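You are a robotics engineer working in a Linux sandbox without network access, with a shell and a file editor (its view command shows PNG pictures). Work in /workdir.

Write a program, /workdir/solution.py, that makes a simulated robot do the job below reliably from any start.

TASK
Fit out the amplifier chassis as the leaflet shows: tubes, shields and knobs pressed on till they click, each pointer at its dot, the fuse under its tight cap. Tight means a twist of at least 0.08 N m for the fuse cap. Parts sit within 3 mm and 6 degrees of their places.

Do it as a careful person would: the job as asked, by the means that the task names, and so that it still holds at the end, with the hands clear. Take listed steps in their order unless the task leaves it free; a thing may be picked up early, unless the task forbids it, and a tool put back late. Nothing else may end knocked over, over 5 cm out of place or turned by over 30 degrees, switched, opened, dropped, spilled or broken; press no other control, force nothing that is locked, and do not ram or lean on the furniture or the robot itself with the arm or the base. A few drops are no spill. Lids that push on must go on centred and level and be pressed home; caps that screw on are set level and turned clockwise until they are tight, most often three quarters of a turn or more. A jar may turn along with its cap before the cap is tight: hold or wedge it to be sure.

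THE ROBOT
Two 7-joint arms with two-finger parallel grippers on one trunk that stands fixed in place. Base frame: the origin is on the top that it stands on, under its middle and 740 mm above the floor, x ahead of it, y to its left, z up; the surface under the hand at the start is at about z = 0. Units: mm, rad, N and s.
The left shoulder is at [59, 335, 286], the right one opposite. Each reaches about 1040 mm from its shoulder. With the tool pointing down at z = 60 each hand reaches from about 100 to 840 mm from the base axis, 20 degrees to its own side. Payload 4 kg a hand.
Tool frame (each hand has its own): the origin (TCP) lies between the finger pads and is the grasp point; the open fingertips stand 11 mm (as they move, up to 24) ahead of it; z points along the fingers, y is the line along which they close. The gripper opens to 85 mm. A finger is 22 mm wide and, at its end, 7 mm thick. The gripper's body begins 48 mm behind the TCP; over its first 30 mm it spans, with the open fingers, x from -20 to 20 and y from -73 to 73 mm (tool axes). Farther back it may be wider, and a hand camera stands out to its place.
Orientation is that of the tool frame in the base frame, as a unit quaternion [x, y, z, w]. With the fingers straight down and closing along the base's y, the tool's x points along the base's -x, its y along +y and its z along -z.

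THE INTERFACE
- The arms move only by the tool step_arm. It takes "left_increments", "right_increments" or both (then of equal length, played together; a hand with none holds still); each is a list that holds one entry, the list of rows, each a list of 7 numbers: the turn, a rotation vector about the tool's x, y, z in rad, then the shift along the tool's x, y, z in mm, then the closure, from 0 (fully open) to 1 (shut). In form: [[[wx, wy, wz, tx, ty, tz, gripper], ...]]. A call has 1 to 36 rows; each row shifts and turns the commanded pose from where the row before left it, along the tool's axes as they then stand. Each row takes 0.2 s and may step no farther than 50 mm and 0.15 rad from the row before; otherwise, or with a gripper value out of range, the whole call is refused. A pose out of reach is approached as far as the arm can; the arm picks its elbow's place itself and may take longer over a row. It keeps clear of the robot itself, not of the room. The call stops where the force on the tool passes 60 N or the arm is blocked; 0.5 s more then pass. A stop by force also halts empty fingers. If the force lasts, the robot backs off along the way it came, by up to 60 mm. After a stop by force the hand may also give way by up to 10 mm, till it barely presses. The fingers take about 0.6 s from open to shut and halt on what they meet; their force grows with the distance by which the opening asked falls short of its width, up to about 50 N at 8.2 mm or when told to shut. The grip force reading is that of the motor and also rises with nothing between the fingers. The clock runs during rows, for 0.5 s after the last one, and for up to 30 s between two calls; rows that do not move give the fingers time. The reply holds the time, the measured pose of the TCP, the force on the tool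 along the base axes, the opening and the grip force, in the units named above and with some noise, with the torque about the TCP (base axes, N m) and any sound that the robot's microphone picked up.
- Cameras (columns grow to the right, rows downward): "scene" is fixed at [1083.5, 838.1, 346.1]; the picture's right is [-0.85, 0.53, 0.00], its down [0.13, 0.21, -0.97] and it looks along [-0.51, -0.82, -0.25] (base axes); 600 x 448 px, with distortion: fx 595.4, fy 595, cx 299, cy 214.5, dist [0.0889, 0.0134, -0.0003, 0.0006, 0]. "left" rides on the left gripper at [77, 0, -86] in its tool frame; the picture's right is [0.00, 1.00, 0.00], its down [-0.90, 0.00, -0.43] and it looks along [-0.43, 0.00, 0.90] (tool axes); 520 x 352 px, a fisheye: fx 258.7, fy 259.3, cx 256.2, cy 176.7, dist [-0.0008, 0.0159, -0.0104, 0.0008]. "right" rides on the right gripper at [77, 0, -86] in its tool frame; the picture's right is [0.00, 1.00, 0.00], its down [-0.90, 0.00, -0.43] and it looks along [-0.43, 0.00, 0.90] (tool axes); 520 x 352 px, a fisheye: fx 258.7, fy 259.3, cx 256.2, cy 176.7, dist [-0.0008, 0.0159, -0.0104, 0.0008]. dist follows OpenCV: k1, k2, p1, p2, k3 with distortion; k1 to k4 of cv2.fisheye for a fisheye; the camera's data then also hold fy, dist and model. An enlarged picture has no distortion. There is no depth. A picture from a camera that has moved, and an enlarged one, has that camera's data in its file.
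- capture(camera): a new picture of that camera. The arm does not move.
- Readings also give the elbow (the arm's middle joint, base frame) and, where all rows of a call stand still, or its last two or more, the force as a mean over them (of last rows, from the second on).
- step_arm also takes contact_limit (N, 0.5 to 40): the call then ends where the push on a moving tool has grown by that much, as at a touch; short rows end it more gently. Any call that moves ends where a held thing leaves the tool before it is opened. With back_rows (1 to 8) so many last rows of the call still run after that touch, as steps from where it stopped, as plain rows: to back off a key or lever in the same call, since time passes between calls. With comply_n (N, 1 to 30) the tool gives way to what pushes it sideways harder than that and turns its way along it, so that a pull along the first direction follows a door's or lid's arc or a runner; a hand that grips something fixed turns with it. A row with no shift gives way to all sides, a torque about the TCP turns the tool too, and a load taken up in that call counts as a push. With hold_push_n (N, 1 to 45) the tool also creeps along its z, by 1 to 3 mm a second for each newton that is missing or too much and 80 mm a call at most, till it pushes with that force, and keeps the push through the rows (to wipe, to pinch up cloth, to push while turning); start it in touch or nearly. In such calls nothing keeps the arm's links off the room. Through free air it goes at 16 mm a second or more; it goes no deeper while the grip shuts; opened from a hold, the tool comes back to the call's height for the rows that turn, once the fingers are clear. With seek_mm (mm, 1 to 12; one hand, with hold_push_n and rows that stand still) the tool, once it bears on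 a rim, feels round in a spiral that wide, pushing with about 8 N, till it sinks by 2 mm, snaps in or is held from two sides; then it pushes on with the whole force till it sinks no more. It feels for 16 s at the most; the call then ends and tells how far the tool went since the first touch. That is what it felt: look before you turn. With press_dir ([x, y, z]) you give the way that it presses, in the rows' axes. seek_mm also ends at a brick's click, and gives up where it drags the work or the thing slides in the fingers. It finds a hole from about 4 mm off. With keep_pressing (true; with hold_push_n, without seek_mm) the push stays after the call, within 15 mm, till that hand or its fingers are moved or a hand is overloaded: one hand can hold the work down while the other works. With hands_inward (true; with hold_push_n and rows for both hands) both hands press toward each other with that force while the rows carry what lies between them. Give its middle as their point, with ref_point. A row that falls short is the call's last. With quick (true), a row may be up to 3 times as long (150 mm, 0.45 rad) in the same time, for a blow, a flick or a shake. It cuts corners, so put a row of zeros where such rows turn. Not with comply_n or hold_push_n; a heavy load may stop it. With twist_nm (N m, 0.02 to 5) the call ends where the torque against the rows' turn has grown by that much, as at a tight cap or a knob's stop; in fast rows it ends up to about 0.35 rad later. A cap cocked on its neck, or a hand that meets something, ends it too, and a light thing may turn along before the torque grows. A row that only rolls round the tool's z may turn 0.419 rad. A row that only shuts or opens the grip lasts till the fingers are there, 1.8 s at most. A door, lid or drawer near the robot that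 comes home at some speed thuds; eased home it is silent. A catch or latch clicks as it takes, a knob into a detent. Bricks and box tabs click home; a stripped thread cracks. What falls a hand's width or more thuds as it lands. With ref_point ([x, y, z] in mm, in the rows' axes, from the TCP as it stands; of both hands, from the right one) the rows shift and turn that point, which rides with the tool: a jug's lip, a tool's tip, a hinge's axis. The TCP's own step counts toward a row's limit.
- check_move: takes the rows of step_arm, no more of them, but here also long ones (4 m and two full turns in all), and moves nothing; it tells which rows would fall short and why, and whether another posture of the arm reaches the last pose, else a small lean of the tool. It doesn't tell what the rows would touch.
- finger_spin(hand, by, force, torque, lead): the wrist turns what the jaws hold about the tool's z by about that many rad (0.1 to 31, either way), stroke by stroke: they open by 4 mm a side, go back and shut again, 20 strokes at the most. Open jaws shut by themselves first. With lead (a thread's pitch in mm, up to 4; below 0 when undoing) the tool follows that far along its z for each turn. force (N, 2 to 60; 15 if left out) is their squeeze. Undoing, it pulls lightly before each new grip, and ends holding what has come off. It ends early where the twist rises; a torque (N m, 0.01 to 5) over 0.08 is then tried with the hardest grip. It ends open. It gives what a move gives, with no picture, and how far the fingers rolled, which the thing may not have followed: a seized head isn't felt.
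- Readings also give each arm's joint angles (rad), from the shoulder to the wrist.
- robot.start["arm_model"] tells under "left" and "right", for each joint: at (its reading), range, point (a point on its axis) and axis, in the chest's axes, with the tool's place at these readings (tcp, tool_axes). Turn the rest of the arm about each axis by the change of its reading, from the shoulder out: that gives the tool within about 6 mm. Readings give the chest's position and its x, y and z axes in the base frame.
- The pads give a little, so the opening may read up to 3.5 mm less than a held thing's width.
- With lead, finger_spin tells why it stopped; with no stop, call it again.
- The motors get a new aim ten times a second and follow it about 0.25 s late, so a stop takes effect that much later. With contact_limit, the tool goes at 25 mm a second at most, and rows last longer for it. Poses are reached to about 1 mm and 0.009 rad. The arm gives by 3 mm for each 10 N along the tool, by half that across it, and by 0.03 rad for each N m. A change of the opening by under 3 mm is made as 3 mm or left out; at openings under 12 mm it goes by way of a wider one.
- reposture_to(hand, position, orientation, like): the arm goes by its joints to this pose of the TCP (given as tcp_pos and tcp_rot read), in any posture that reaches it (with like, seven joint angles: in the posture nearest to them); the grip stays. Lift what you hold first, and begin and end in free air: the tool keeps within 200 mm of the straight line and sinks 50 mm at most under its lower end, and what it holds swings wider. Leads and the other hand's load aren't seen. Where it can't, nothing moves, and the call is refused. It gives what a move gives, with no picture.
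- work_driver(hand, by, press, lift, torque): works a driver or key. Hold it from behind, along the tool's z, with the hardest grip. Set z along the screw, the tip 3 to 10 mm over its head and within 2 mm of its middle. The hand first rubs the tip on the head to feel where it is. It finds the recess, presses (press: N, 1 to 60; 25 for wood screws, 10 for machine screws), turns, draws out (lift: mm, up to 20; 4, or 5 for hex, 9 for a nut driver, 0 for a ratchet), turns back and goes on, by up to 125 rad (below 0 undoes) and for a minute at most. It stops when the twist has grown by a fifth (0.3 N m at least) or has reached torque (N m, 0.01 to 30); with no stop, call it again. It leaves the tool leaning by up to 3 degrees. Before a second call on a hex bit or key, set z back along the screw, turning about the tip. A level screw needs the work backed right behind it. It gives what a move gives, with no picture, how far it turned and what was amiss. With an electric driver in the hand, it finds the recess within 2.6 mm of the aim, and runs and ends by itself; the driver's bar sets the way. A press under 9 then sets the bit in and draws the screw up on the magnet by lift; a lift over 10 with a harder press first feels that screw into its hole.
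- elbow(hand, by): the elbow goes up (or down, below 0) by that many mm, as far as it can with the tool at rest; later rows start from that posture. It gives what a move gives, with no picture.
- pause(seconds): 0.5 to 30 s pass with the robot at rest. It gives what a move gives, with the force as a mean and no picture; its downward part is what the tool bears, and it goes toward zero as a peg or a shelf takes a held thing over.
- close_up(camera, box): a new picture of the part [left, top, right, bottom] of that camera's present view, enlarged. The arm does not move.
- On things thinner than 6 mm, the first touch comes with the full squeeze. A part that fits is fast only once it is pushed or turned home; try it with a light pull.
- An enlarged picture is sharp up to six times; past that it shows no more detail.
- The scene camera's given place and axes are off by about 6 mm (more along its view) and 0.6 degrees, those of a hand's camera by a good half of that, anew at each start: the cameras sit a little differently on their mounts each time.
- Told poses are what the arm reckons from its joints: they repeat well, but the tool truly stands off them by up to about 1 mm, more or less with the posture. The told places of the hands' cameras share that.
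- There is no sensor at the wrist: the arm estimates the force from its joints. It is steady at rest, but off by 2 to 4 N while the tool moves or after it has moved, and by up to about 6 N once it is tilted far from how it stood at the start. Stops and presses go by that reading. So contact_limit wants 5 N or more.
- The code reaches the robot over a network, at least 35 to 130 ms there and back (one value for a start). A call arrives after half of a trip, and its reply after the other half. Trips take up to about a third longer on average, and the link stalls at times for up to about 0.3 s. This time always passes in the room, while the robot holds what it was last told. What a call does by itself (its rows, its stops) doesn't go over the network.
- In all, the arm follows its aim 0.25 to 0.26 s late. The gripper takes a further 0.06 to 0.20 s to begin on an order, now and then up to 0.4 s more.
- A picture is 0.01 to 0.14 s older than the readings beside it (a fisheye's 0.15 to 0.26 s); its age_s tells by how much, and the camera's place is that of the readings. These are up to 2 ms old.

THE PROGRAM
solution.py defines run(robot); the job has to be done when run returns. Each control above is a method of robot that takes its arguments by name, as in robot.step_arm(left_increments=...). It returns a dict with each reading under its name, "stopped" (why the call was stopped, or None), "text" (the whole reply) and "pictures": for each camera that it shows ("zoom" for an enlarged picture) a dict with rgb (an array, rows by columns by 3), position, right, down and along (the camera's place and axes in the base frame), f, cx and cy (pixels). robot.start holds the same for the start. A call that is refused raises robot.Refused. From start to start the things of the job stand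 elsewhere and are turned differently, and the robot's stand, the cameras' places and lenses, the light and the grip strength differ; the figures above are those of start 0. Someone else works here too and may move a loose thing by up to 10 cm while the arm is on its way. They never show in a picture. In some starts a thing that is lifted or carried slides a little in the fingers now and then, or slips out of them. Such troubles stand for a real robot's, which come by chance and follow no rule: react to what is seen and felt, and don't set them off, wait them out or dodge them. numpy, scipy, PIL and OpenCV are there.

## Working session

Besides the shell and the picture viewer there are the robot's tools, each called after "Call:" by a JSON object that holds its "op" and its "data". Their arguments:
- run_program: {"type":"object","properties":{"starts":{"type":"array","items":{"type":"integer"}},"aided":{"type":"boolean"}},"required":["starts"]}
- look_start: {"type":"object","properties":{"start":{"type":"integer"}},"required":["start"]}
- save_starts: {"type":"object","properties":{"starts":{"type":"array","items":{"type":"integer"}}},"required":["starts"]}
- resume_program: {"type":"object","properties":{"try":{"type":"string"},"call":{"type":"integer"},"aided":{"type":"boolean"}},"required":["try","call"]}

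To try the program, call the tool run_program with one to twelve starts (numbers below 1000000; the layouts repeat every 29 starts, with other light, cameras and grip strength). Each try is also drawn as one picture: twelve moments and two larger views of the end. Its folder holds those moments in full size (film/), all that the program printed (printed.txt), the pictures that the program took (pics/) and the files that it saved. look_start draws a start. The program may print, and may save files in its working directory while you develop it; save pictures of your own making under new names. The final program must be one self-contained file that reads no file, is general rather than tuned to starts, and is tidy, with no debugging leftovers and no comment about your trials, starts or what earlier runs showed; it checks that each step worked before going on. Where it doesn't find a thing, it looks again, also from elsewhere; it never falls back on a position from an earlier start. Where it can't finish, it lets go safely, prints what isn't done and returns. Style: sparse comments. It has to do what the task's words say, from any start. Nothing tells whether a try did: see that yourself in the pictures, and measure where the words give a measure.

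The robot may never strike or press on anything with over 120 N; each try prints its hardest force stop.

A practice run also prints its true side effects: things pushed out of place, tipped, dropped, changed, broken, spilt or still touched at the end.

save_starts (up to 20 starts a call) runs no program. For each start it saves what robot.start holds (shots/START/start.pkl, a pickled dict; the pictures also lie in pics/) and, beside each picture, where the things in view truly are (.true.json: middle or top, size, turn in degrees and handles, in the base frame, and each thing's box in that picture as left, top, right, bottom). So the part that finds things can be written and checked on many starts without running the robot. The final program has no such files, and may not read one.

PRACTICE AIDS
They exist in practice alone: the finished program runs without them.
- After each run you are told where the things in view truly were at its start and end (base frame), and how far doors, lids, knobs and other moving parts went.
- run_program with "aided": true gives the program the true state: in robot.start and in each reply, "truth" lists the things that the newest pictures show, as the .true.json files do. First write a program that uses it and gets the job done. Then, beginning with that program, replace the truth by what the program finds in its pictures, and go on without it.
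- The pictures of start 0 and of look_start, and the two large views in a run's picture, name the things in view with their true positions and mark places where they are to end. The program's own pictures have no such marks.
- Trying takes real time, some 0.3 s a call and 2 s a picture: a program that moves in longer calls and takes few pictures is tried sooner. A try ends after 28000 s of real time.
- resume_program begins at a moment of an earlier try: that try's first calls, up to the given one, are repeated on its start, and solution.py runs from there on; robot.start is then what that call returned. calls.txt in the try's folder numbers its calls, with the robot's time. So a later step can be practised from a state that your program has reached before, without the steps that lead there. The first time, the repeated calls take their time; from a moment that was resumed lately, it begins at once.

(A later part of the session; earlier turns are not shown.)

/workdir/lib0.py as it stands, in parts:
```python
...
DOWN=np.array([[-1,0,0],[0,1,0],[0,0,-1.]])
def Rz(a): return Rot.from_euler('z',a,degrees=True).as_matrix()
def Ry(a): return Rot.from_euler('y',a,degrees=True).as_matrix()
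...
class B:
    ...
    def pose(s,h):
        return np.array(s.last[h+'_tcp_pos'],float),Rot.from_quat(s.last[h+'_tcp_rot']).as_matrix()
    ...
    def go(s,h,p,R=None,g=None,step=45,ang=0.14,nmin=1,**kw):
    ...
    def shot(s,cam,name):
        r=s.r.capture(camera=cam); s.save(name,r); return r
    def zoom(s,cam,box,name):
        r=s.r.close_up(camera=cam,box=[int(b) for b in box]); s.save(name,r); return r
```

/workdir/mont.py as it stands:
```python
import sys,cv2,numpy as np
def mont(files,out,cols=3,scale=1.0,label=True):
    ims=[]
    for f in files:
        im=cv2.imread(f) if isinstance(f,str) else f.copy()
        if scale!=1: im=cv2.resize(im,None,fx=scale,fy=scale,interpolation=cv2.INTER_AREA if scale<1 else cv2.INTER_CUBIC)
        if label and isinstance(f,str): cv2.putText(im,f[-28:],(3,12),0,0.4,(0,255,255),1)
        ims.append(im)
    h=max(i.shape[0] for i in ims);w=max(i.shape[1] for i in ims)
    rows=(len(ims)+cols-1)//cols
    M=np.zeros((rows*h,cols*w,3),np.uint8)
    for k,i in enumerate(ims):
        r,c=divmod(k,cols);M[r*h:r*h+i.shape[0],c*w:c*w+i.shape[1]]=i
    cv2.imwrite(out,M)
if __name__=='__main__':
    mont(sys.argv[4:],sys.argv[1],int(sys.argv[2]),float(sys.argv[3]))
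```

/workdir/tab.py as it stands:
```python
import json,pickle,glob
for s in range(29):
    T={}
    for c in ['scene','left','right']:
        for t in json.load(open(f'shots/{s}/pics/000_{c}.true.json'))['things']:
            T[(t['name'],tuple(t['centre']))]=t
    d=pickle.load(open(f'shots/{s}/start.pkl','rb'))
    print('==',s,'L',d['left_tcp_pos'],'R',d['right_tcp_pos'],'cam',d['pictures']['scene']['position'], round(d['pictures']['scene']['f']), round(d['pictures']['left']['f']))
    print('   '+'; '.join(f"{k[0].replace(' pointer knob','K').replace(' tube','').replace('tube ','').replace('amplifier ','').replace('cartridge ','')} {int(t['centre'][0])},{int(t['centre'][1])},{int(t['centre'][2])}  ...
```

Call:
{"op": "run_program", "data": {"starts": [8], "aided": true}}

```text
start 8: the program ran to its end; ended at 8 s after 12 calls; force stops 0; side effects: none; picture: runs/004_start8/film.png
truly, at the start (base frame, mm): amplifier chassis middle [643.0, 419.0, 58.0], turned 90.0 degrees; cartridge fuse middle [722.0, 144.0, 22.0], turned 90.0 degrees; rectifier tube middle [516.0, 96.0, 17.0], turned 89.0 degrees; power tube middle [572.0, -5.0, 16.0], turned -35.0 degrees; power tube middle [564.0, 182.0, 16.0], turned 14.0 degrees; preamp tube middle [640.0, -9.0, 11.0], turned 77.0 degrees; preamp tube middle [680.0, 56.0, 41.0], turned -91.0 degrees; tube shield middle [606.0, 668.0, 15.0], turned 81.0 degrees; tube shield middle [509.0, 714.0, 15.0], turned 170.0 degrees; tube shield middle [446.0, 788.0, 15.0], turned -26.0 degrees; fuse cap middle [754.0, 782.0, 12.0], turned -105.0 degrees; red pointer knob middle [702.0, 722.0, 9.0], turned 111.0 degrees; black pointer knob middle [796.0, 697.0, 9.0], turned -78.0 degrees;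 black pointer knob middle [611.0, 783.0, 9.0], turned 65.0 degrees; cream pointer knob middle [544.0, 661.0, 9.0], turned 81.0 degrees; amplifier leaflet middle [396.0, 470.0, 133.0], turned 90.0 degrees
truly, at the end (base frame, mm): amplifier chassis middle [643.0, 419.0, 58.0], turned 90.0 degrees; cartridge fuse middle [722.0, 144.0, 22.0], turned 90.0 degrees; rectifier tube middle [516.0, 96.0, 17.0], turned 89.0 degrees; power tube middle [572.0, -5.0, 16.0], turned -35.0 degrees; power tube middle [564.0, 182.0, 16.0], turned 14.0 degrees; preamp tube middle [640.0, -9.0, 11.0], turned 77.0 degrees; preamp tube middle [680.0, 56.0, 41.0], turned -91.0 degrees; preamp tube middle [663.0, 218.0, 11.0], turned 90.0 degrees; tube shield middle [606.0, 668.0, 15.0], turned 81.0 degrees; tube shield middle [509.0, 714.0, 15.0], turned 170.0 degrees; tube shield middle [446.0, 788.0, 15.0], turned -26.0 degrees; fuse cap middle [754.0, 782.0, 12.0], turned -105.0 degrees; red pointer knob middle [702.0, 722.0, 9.0], turned 111.0 degrees; black pointer knob middle [796.0, 697.0, 9.0], turned -78.0 degrees; black pointer knob middle [611.0, 783.0, 9.0], turned 65.0 degrees; cream pointer knob middle [544.0, 661.0, 9.0], turned 81.0 degrees
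['Refused', 'start']
left at [469.7 503.6 400.1] err [-0.3  0.6  0.1] 0.34 F [-0.7, 1.1, 0.4] gap 85.3 t 1.1 []
time: 1.1
left_tcp_pos: [469.7, 503.6, 400.1]
left_tcp_rot: [0.002, 1.0, 0.001, 0.002]
left_contact_force: [-0.7, 1.1, 0.4]
left_moment: [0.1, -0.16, -0.05]
left_finger_gap: 85.3
left_grasp_force: 0.1
left_joint angles: [0.058, 0.351, 0.726, 1.201, -0.232, 1.669, -2.525]
left_elbow: [209.2, 328.1, 679.1]
right_tcp_pos: [373.8, 43.5, 320.7]
right_tcp_rot: [0.001, 1.0, 0.0, 0.0]
right_contact_force: [0.0, -0.1, 0.0]
right_moment: [0.01, 0.0, 0.0]
right_finger_gap: 85.3
right_grasp_force: 0.0
right_joint angles: [0.887, 0.429, 0.028, 1.262, -0.012, 1.45, 2.281]
right_elbow: [175.1, -196.8, 667.9]
left joints allow a turn about the tool's z of: [5.934, -1.047]
chest position: [0.0, -0.1, 285.9]
chest axes: [[1.0, 0.0, 0.0], [0.0, 1.0, 0.0], [0.0, 0.0, 1.0]]
dict_keys(['stopped', 'text', 'time', 'left_tcp_pos', 'left_tcp_rot', 'left_contact_force', 'left_moment', 'left_finger_gap', 'left_grasp_force', 'left_joint angles', 'left_elbow', 'right_tcp_pos', 'right_tcp_rot', 'right_contact_force', 'right_moment', 'right_finger_gap', 'right_grasp_force', 'right_joint angles', 'right_elbow', "left joints allow a turn about the tool's z of", 'chest position', 'chest axes', 'truth', 'pictures'])
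2.13 times; it has an f, cx and cy of its own
{'position': array([1228.5, 1114. ,  384.5]), 'right': array([-0.7296,  0.6838,  0.    ]), 'down': array([ 0.1988,  0.2121, -0.9568]), 'along': array([-0.6543, -0.6981, -0.2907]), 'f': 1205.1, 'cx': 88.2, 'cy': 264.5, 'age_s': 0.092, 'rgb': (447, 600, 3)}
left at [635.9 474.1 398.9] err [-14.1   4.1  -1.1] 0.41 F [-0.2, -1.4, 1.2] gap 85.3 t 3.3 []
left at [635.1 473.3 398.6] err [ 15.1   3.3 138.6] 59.66 F [-0.6, -0.9, 1.1] gap 85.3 t 4.2 []
left at [635.6 468.7 385.5] err [-14.4  48.7 125.5] 22.94 F [0.6, 0.1, -0.1] gap 85.3 t 5.4 []
right at [517.8  73.8 287.2] err [-122.2  -26.2   27.2] 11.45 F [-0.5, -0.1, -0.4] gap 85.3 t 7.6 []
left at [634.3 477.5 380.5] err [ -15.7 -242.5  120.5] 22.6 F [-0.2, -0.2, 1.5] gap 85.3 t 8.4 []
```

```bash
cd /workdir; ls runs/004_start8 runs/004_start8/*/; cat runs/004_start8/calls.txt | cut -c1-300
```

```text
runs/004_start8:
calls.txt
chassis.pkl
chassis_left.png
film
film.png
knobs.pkl
knobs_left.png
leaf.pkl
leaf_left.png
leafz.pkl
leafz_zoom.png
pics
printed.txt
solution.py
tubes.pkl
tubes_right.png
z_all.pkl
z_all_zoom.png

runs/004_start8/film/:
00_0s.png
01_0s.png
02_0s.png
03_5s.png
04_5s.png
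05_5s.png
06_5s.png
07_5s.png
08_5s.png
09_8s.png
10_8s.png
11_8s.png

runs/004_start8/pics/:
000_left.json
000_left.png
000_right.json
000_right.png
000_scene.json
000_scene.png
002_zoom.json
002_zoom.png
005_left.json
005_left.png
006_zoom.json
006_zoom.png
009_left.json
009_left.png
011_right.json
011_right.png
013_left.json
013_left.png
1 1.1 s step_arm
2 1.2 s close_up
3 3.3 s step_arm
4 4.2 s step_arm
5 4.3 s capture
6 4.3 s close_up
7 5.4 s step_arm
8 5.5 s capture
9 7.6 s step_arm
10 7.6 s capture
11 8.4 s step_arm
12 8.4 s capture
```

View /workdir/runs/004_start8/film.png

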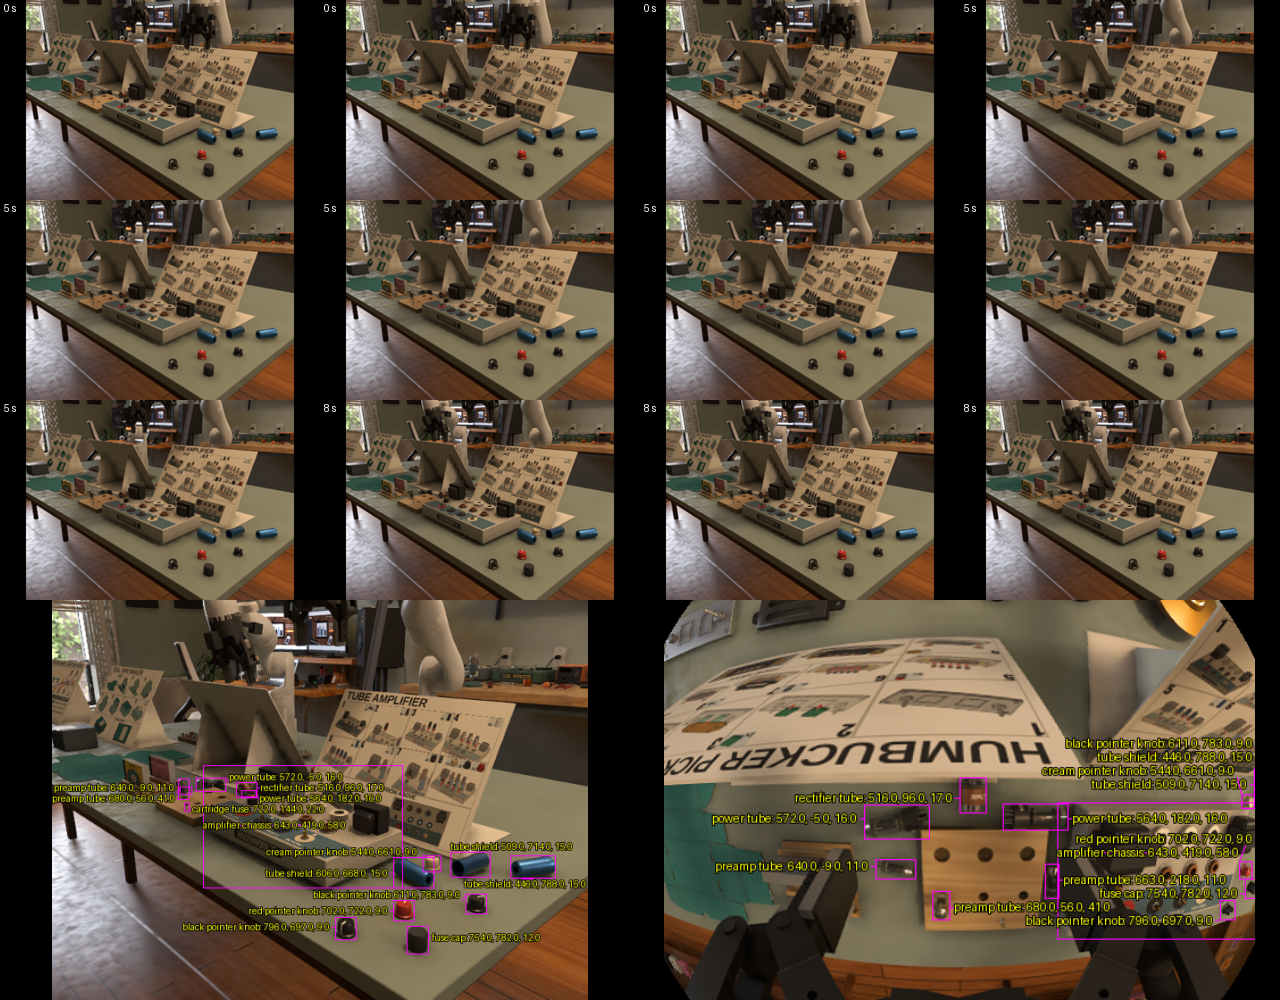

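```bash
cd /workdir; python3 mont.py v/a.png 1 2.5 runs/004_start8/z_all_zoom.png; python3 mont.py v/b.png 2 1.7 runs/004_start8/{leaf_left,leafz_zoom,chassis_left,tubes_right}.png
```

```text
(no output)
```

View /workdir/v/a.png

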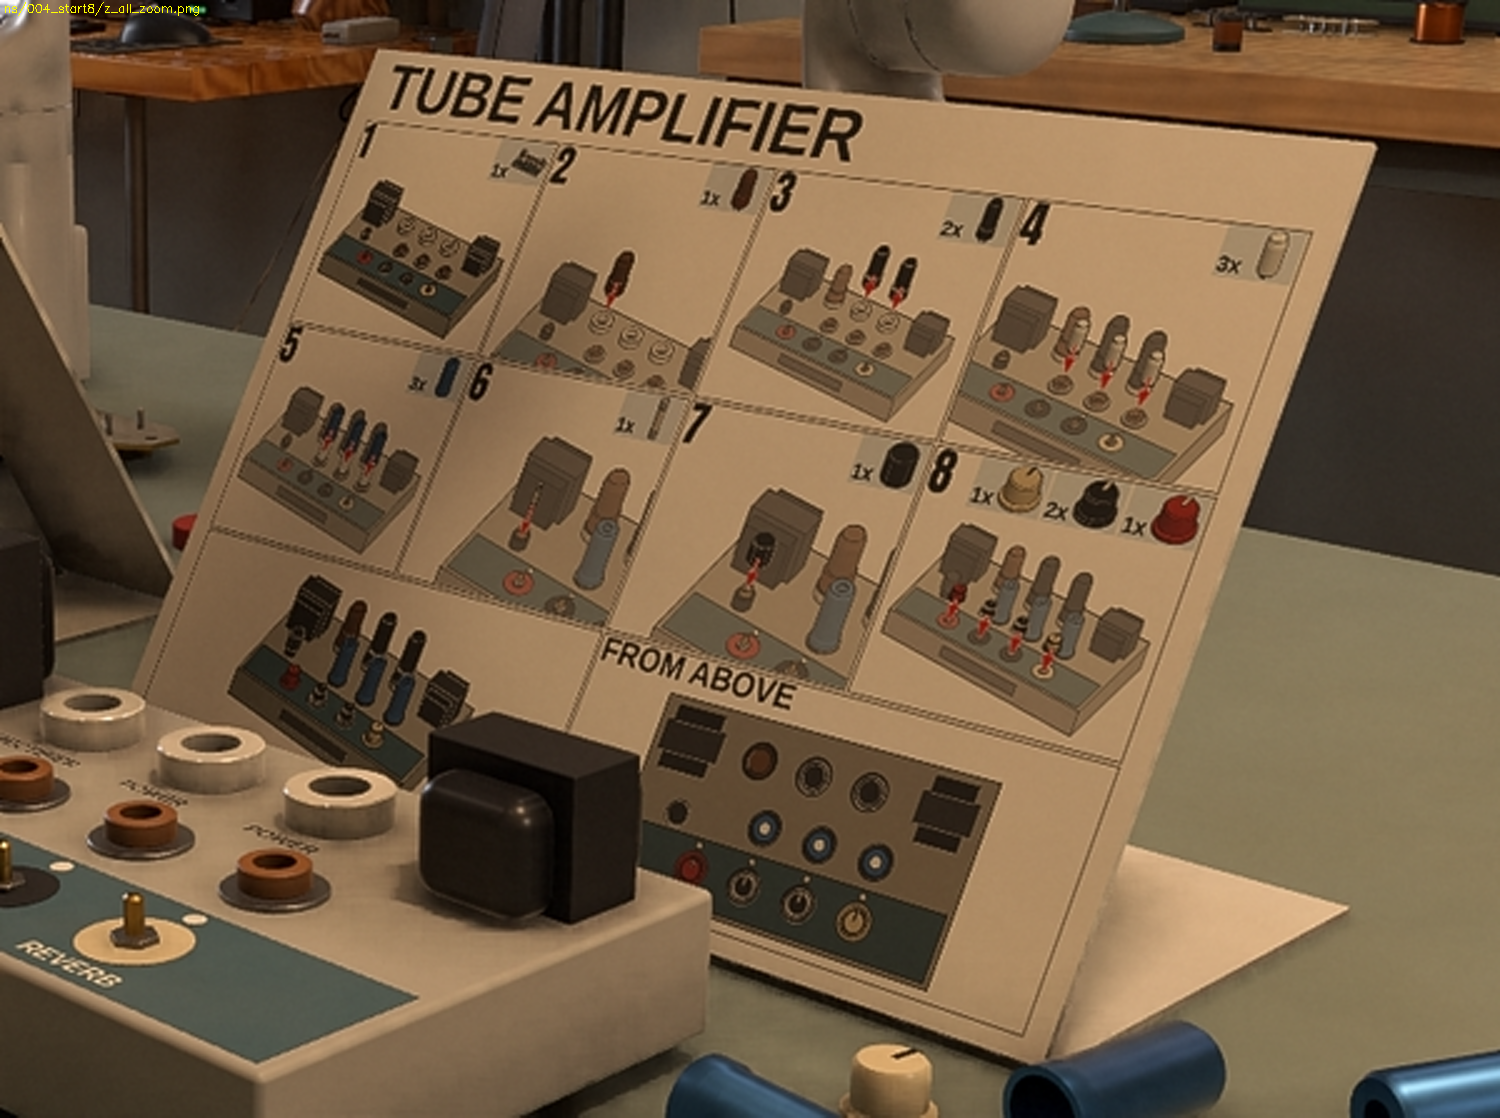

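View /workdir/v/b.png

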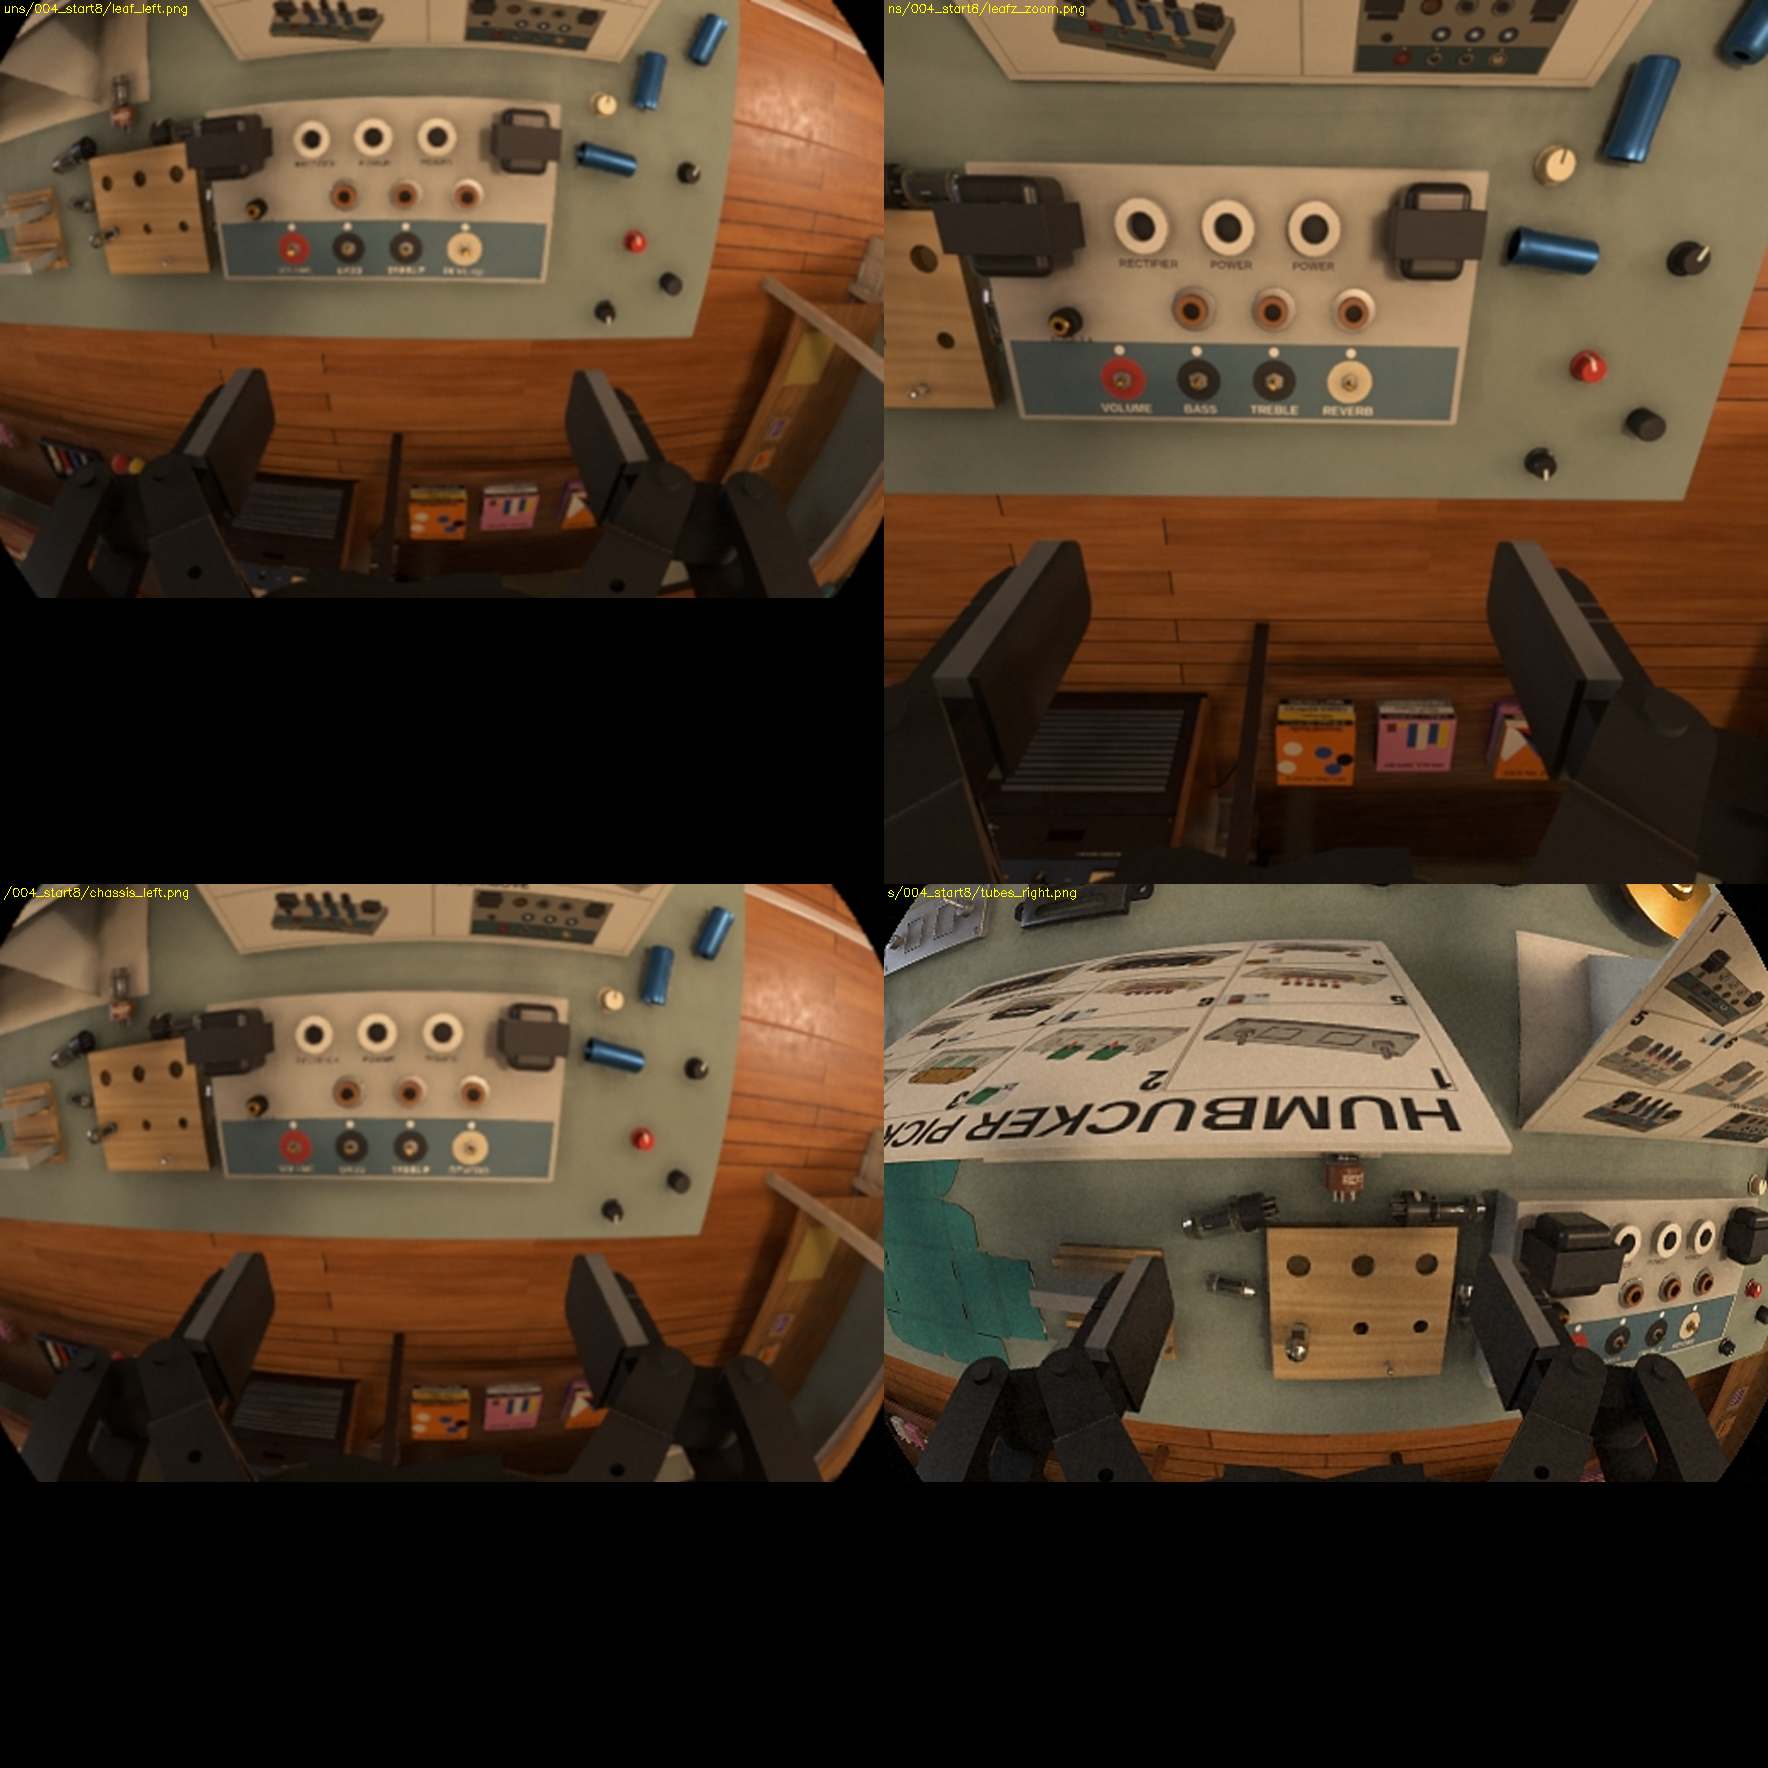

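```bash
cd /workdir
cat >> lib0.py <<'E'
SH={'left':np.array([59.3,335.3,286.]),'right':np.array([59.3,-335.3,286.])}
OUT=np.array([[1,0,0],[0,-1,0],[0,0,-1.]])
CAM=np.array([77,0,-86.])
def ori(az,tilt,roll=0):
    "fingers lean toward azimuth az by tilt, camera on top"
    return Rz(az)@Ry(-tilt)@OUT@Rz(roll)
def azim(h,p): return np.degrees(np.arctan2(p[1]-SH[h][1],p[0]-SH[h][0]))
def unroll(b,h):
    p,R=b.pose(h)
    b.go(h,[p[0],p[1],380],DOWN)
    q7=b.last[h+'_joint angles'][6]
    p,R=b.pose(h)
    room=b.last[h+" joints allow a turn about the tool's z of"] if h+" joints allow a turn about the tool's z of" in b.last else None
    print(h,q7,room)
    sgn=1 if room[0]>-room[1] else -1
    b.go(h,p,DOWN@Rz(sgn*90),ang=0.4); b.go(h,p,OUT,ang=0.4)
    print(b.last[h+'_joint angles'])
def camat(b,h,c,az=None,tilt=25.4,**kw):
    if az is None: az=azim(h,c)
    R=ori(az,tilt); return b.go(h,np.array(c)-R@CAM,R,**kw)
def project(p,X):
    X=np.atleast_2d(X)-p['position']; x,y,z=X@p['right'],X@p['down'],X@p['along']
    if p.get('model')=='fisheye':
        r=np.hypot(x,y)+1e-9; t=np.arctan2(r,z); k=p['dist']; td=t*(1+k[0]*t**2+k[1]*t**4+k[2]*t**6+k[3]*t**8)
        u,v=x/r*td,y/r*td
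    else:
        u,v=x/z,y/z
        if 'dist' in p:
            k=p['dist'];r2=u*u+v*v;s=1+k[0]*r2+k[1]*r2*r2;u,v=u*s,v*s
    return np.c_[p['cx']+p['f']*u,p['cy']+p.get('fy',p['f'])*v]
def zoomat(b,cam,pic,X,k,name):
    u,v=project(pic,X)[0];H,W=pic['rgb'].shape[:2];w,h=W/k/2,H/k/2
    u=np.clip(u,w,W-w);v=np.clip(v,h,H-h)
    return b.zoom(cam,[u-w,v-h,u+w,v+h],name)
E
cat lib0.py > solution.py; cat >> solution.py <<'E'
def run(robot):
    b=B(robot)
    unroll(b,'left');unroll(b,'right')
    camat(b,'left',[650,20,450],0); p=b.shot('left','ov1')['pictures']['left']
    zoomat(b,'left',p,[650,20,45],2,'ov1z')
    print(b.last['left_joint angles'],b.last['left_elbow'])
    camat(b,'left',[650,330,400],0); p=b.shot('left','ov2')['pictures']['left']
    camat(b,'left',[620,330,220],0); p=b.shot('left','l3')['pictures']['left']
    zoomat(b,'left',p,[598,308,15],5,'shield')
    zoomat(b,'left',p,[671,302,10],6,'red')
    zoomat(b,'left',p,[749,384,10],6,'cap')
    zoomat(b,'left',p,[725,329,10],6,'black')
    camat(b,'left',[560,450,400],0)
    camat(b,'right',[680,-300,450],0); p=b.shot('right','ov3')['pictures']['right']
    camat(b,'right',[700,-300,260],0); p=b.shot('right','r4')['pictures']['right']
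    zoomat(b,'right',p,[598,-337,15],4,'power')
    zoomat(b,'right',p,[634,-436,15],5,'preamp')
    zoomat(b,'right',p,[720,-270,40],2.5,'rack')
    camat(b,'right',[700,-300,450],0)
    # hands look at each other
    b.go('right',[520,-150,400],ori(0,0))
    b.go('left',[520,200,400],ori(-90,25))
    R=ori(-90,115.4); 
    b.go('left',np.array([520,150,480])-R@CAM,R)
    p=b.shot('left','g1')['pictures']['left']
    zoomat(b,'left',p,[540,-150,470],1.8,'g1z')
    b.go('right',[520,-150,400],ori(90,0))
    zoomat(b,'left',p,[520,-150,470],1.8,'g2z')
    b.go('right',[520,-150,400],ori(90,0),g=0.7,nmin=4)
    zoomat(b,'left',p,[520,-150,470],1.8,'g3z')
    b.go('right',[520,-150,400],ori(0,0))
    zoomat(b,'left',p,[540,-150,470],1.8,'g4z')
E
```

```text
(no output)
```

Call:
{"op": "run_program", "data": {"starts": [0], "aided": true}}

```text
start 0: the program ran to its end; ended at 38 s after 37 calls; force stops 0; side effects: none; picture: runs/005_start0/film.png
truly, at the start (base frame, mm): amplifier chassis middle [650.0, 20.0, 58.0], turned 90.0 degrees; cartridge fuse middle [780.0, -250.0, 22.0], turned 94.0 degrees; rectifier tube middle [676.0, -287.0, 48.0], turned 94.0 degrees; power tube middle [598.0, -337.0, 16.0], turned 10.0 degrees; power tube middle [528.0, -212.0, 16.0], turned -38.0 degrees; preamp tube middle [634.0, -436.0, 11.0], turned -4.0 degrees; preamp tube middle [740.0, -282.0, 41.0], turned 94.0 degrees; preamp tube middle [737.0, -224.0, 41.0], turned 94.0 degrees; tube shield middle [598.0, 308.0, 15.0], turned 10.0 degrees; tube shield middle [480.0, 364.0, 15.0], turned 76.0 degrees; tube shield middle [619.0, 379.0, 15.0], turned 113.0 degrees; fuse cap middle [749.0, 384.0, 12.0], turned 29.0 degrees; red pointer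 knob middle [671.0, 302.0, 9.0], turned 108.0 degrees; black pointer knob middle [725.0, 329.0, 9.0], turned 171.0 degrees; black pointer knob middle [517.0, 433.0, 9.0], turned 12.0 degrees; cream pointer knob middle [658.0, 241.0, 9.0], turned -25.0 degrees
truly, at the end (base frame, mm): amplifier chassis middle [650.0, 20.0, 58.0], turned 90.0 degrees; cartridge fuse middle [780.0, -250.0, 22.0], turned 94.0 degrees; rectifier tube middle [676.0, -287.0, 48.0], turned 94.0 degrees; power tube middle [598.0, -337.0, 16.0], turned 10.0 degrees; power tube middle [528.0, -212.0, 16.0], turned -38.0 degrees; preamp tube middle [634.0, -436.0, 11.0], turned -4.0 degrees; preamp tube middle [740.0, -282.0, 41.0], turned 94.0 degrees; preamp tube middle [737.0, -224.0, 41.0], turned 94.0 degrees; tube shield middle [598.0, 308.0, 15.0], turned 10.0 degrees; tube shield middle [480.0, 364.0, 15.0], turned 76.0 degrees; tube shield middle [619.0, 379.0, 15.0], turned 113.0 degrees; fuse cap middle [749.0, 384.0, 12.0], turned 29.0 degrees; red pointer knob middle [671.0, 302.0, 9.0], turned 108.0 degrees; black pointer knob middle [725.0, 329.0, 9.0], turned 171.0 degrees; black pointer knob middle [517.0, 433.0, 9.0], turned 12.0 degrees; cream pointer knob middle [658.0, 241.0, 9.0], turned -25.0 degrees
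left at [423.1 180.5 379.9] err [-0.2  0.5 -0.1] 0.11 F [-0.2, -0.1, -1.3] gap 85.2 t 0.9 []
left 2.594 [0.524, -5.76]
left at [423.  180.  379.7] err [-0.1 -0.5 -0.2] 0.23 F [0.4, -0.1, -0.2] gap 85.2 t 2.9 []
left at [423.  180.5 379.4] err [-0.1  0.  -0.5] 0.43 F [1.4, 0.1, -2.2] gap 85.2 t 4.8 []
[1.306, 0.356, 1.335, 1.44, -0.342, 1.614, -0.003]
right at [ 425.2 -173.8  380.3] err [-0.2 -0.1  0.3] 0.11 F [0.9, -1.8, -1.0] gap 85.2 t 5.5 []
right 2.562 [5.76, -0.524]
right at [ 425.  -173.5  380.3] err [-0.2  0.3  0. ] 0.2 F [0.6, -0.3, 0.0] gap 85.2 t 7.6 []
right at [ 425.8 -173.5  379.6] err [ 0.6  0.3 -0.7] 0.28 F [2.2, -2.7, -2.5] gap 85.2 t 9.5 []
[1.3, 0.363, 1.326, 1.429, -0.354, 1.616, -0.003]
left at [617.2  18.6 340.5] err [-0.1 -1.4  1.2] 0.35 F [-2.1, 3.2, -1.4] gap 85.2 t 11.3 []
[1.19, 0.731, 1.223, 1.157, -0.613, 1.223, -0.15] [175.0, 69.0, 595.0]
left at [617.  330.8 288.3] err [-0.3  0.8 -1. ] 0.56 F [-0.7, 2.4, -2.1] gap 85.2 t 13.6 []
left at [588.  330.2 108.7] err [ 0.7  0.2 -0.6] 0.6 F [-0.3, 2.5, 1.2] gap 85.2 t 15.2 []
left at [528.7 451.1 289.2] err [ 1.4  1.1 -0.1] 0.48 F [-1.3, 1.7, -0.7] gap 85.2 t 17.4 []
right at [ 647.  -301.2  338.3] err [-0.3 -1.2 -1. ] 0.37 F [-1.8, -0.8, -0.4] gap 85.2 t 19.4 []
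right at [ 667.8 -300.5  149.7] err [ 0.5 -0.5  0.4] 0.38 F [1.4, -0.7, 1.5] gap 85.2 t 21.0 []
right at [ 667.9 -299.8  339.9] err [0.6 0.2 0.6] 0.27 F [0.4, -2.5, 0.7] gap 85.2 t 23.0 []
right at [ 521.5 -149.3  399.5] err [ 1.5  0.7 -0.5] 0.62 F [2.7, -0.1, -0.4] gap 85.2 t 24.5 []
left at [519.8 199.5 400.5] err [-0.2 -0.5  0.5] 0.2 F [1.8, -0.6, -1.1] gap 85.2 t 27.5 []
left at [521.   40.5 448.7] err [1.  1.2 1.4] 0.62 F [4.6, -0.4, -4.3] gap 85.2 t 30.4 []
right at [ 520.1 -149.6  399.8] err [ 0.1  0.4 -0.2] 0.38 F [2.1, -0.1, -1.4] gap 85.2 t 33.6 []
right at [ 519.9 -150.1  399.7] err [-0.1 -0.1 -0.3] 0.3 F [1.5, 0.4, 1.4] gap 25.6 t 35.1 []
right at [ 519.9 -150.2  400.2] err [-0.1 -0.2  0.2] 0.51 F [3.9, -1.8, 0.5] gap 25.6 t 38.1 []
```

```bash
cd /workdir; d=runs/005_start0; python3 mont.py v/a.png 2 1.5 $d/{ov1_left,ov1z_zoom,ov2_left,l3_left,ov3_right,r4_right}.png; python3 mont.py v/b.png 3 1.1 $d/{shield,red,cap,black,power,preamp,rack}_zoom.png;  python3 mont.py v/c.png 2 1.5 $d/g{1,2,3,4}z_zoom.png
```

```text
(no output)
```

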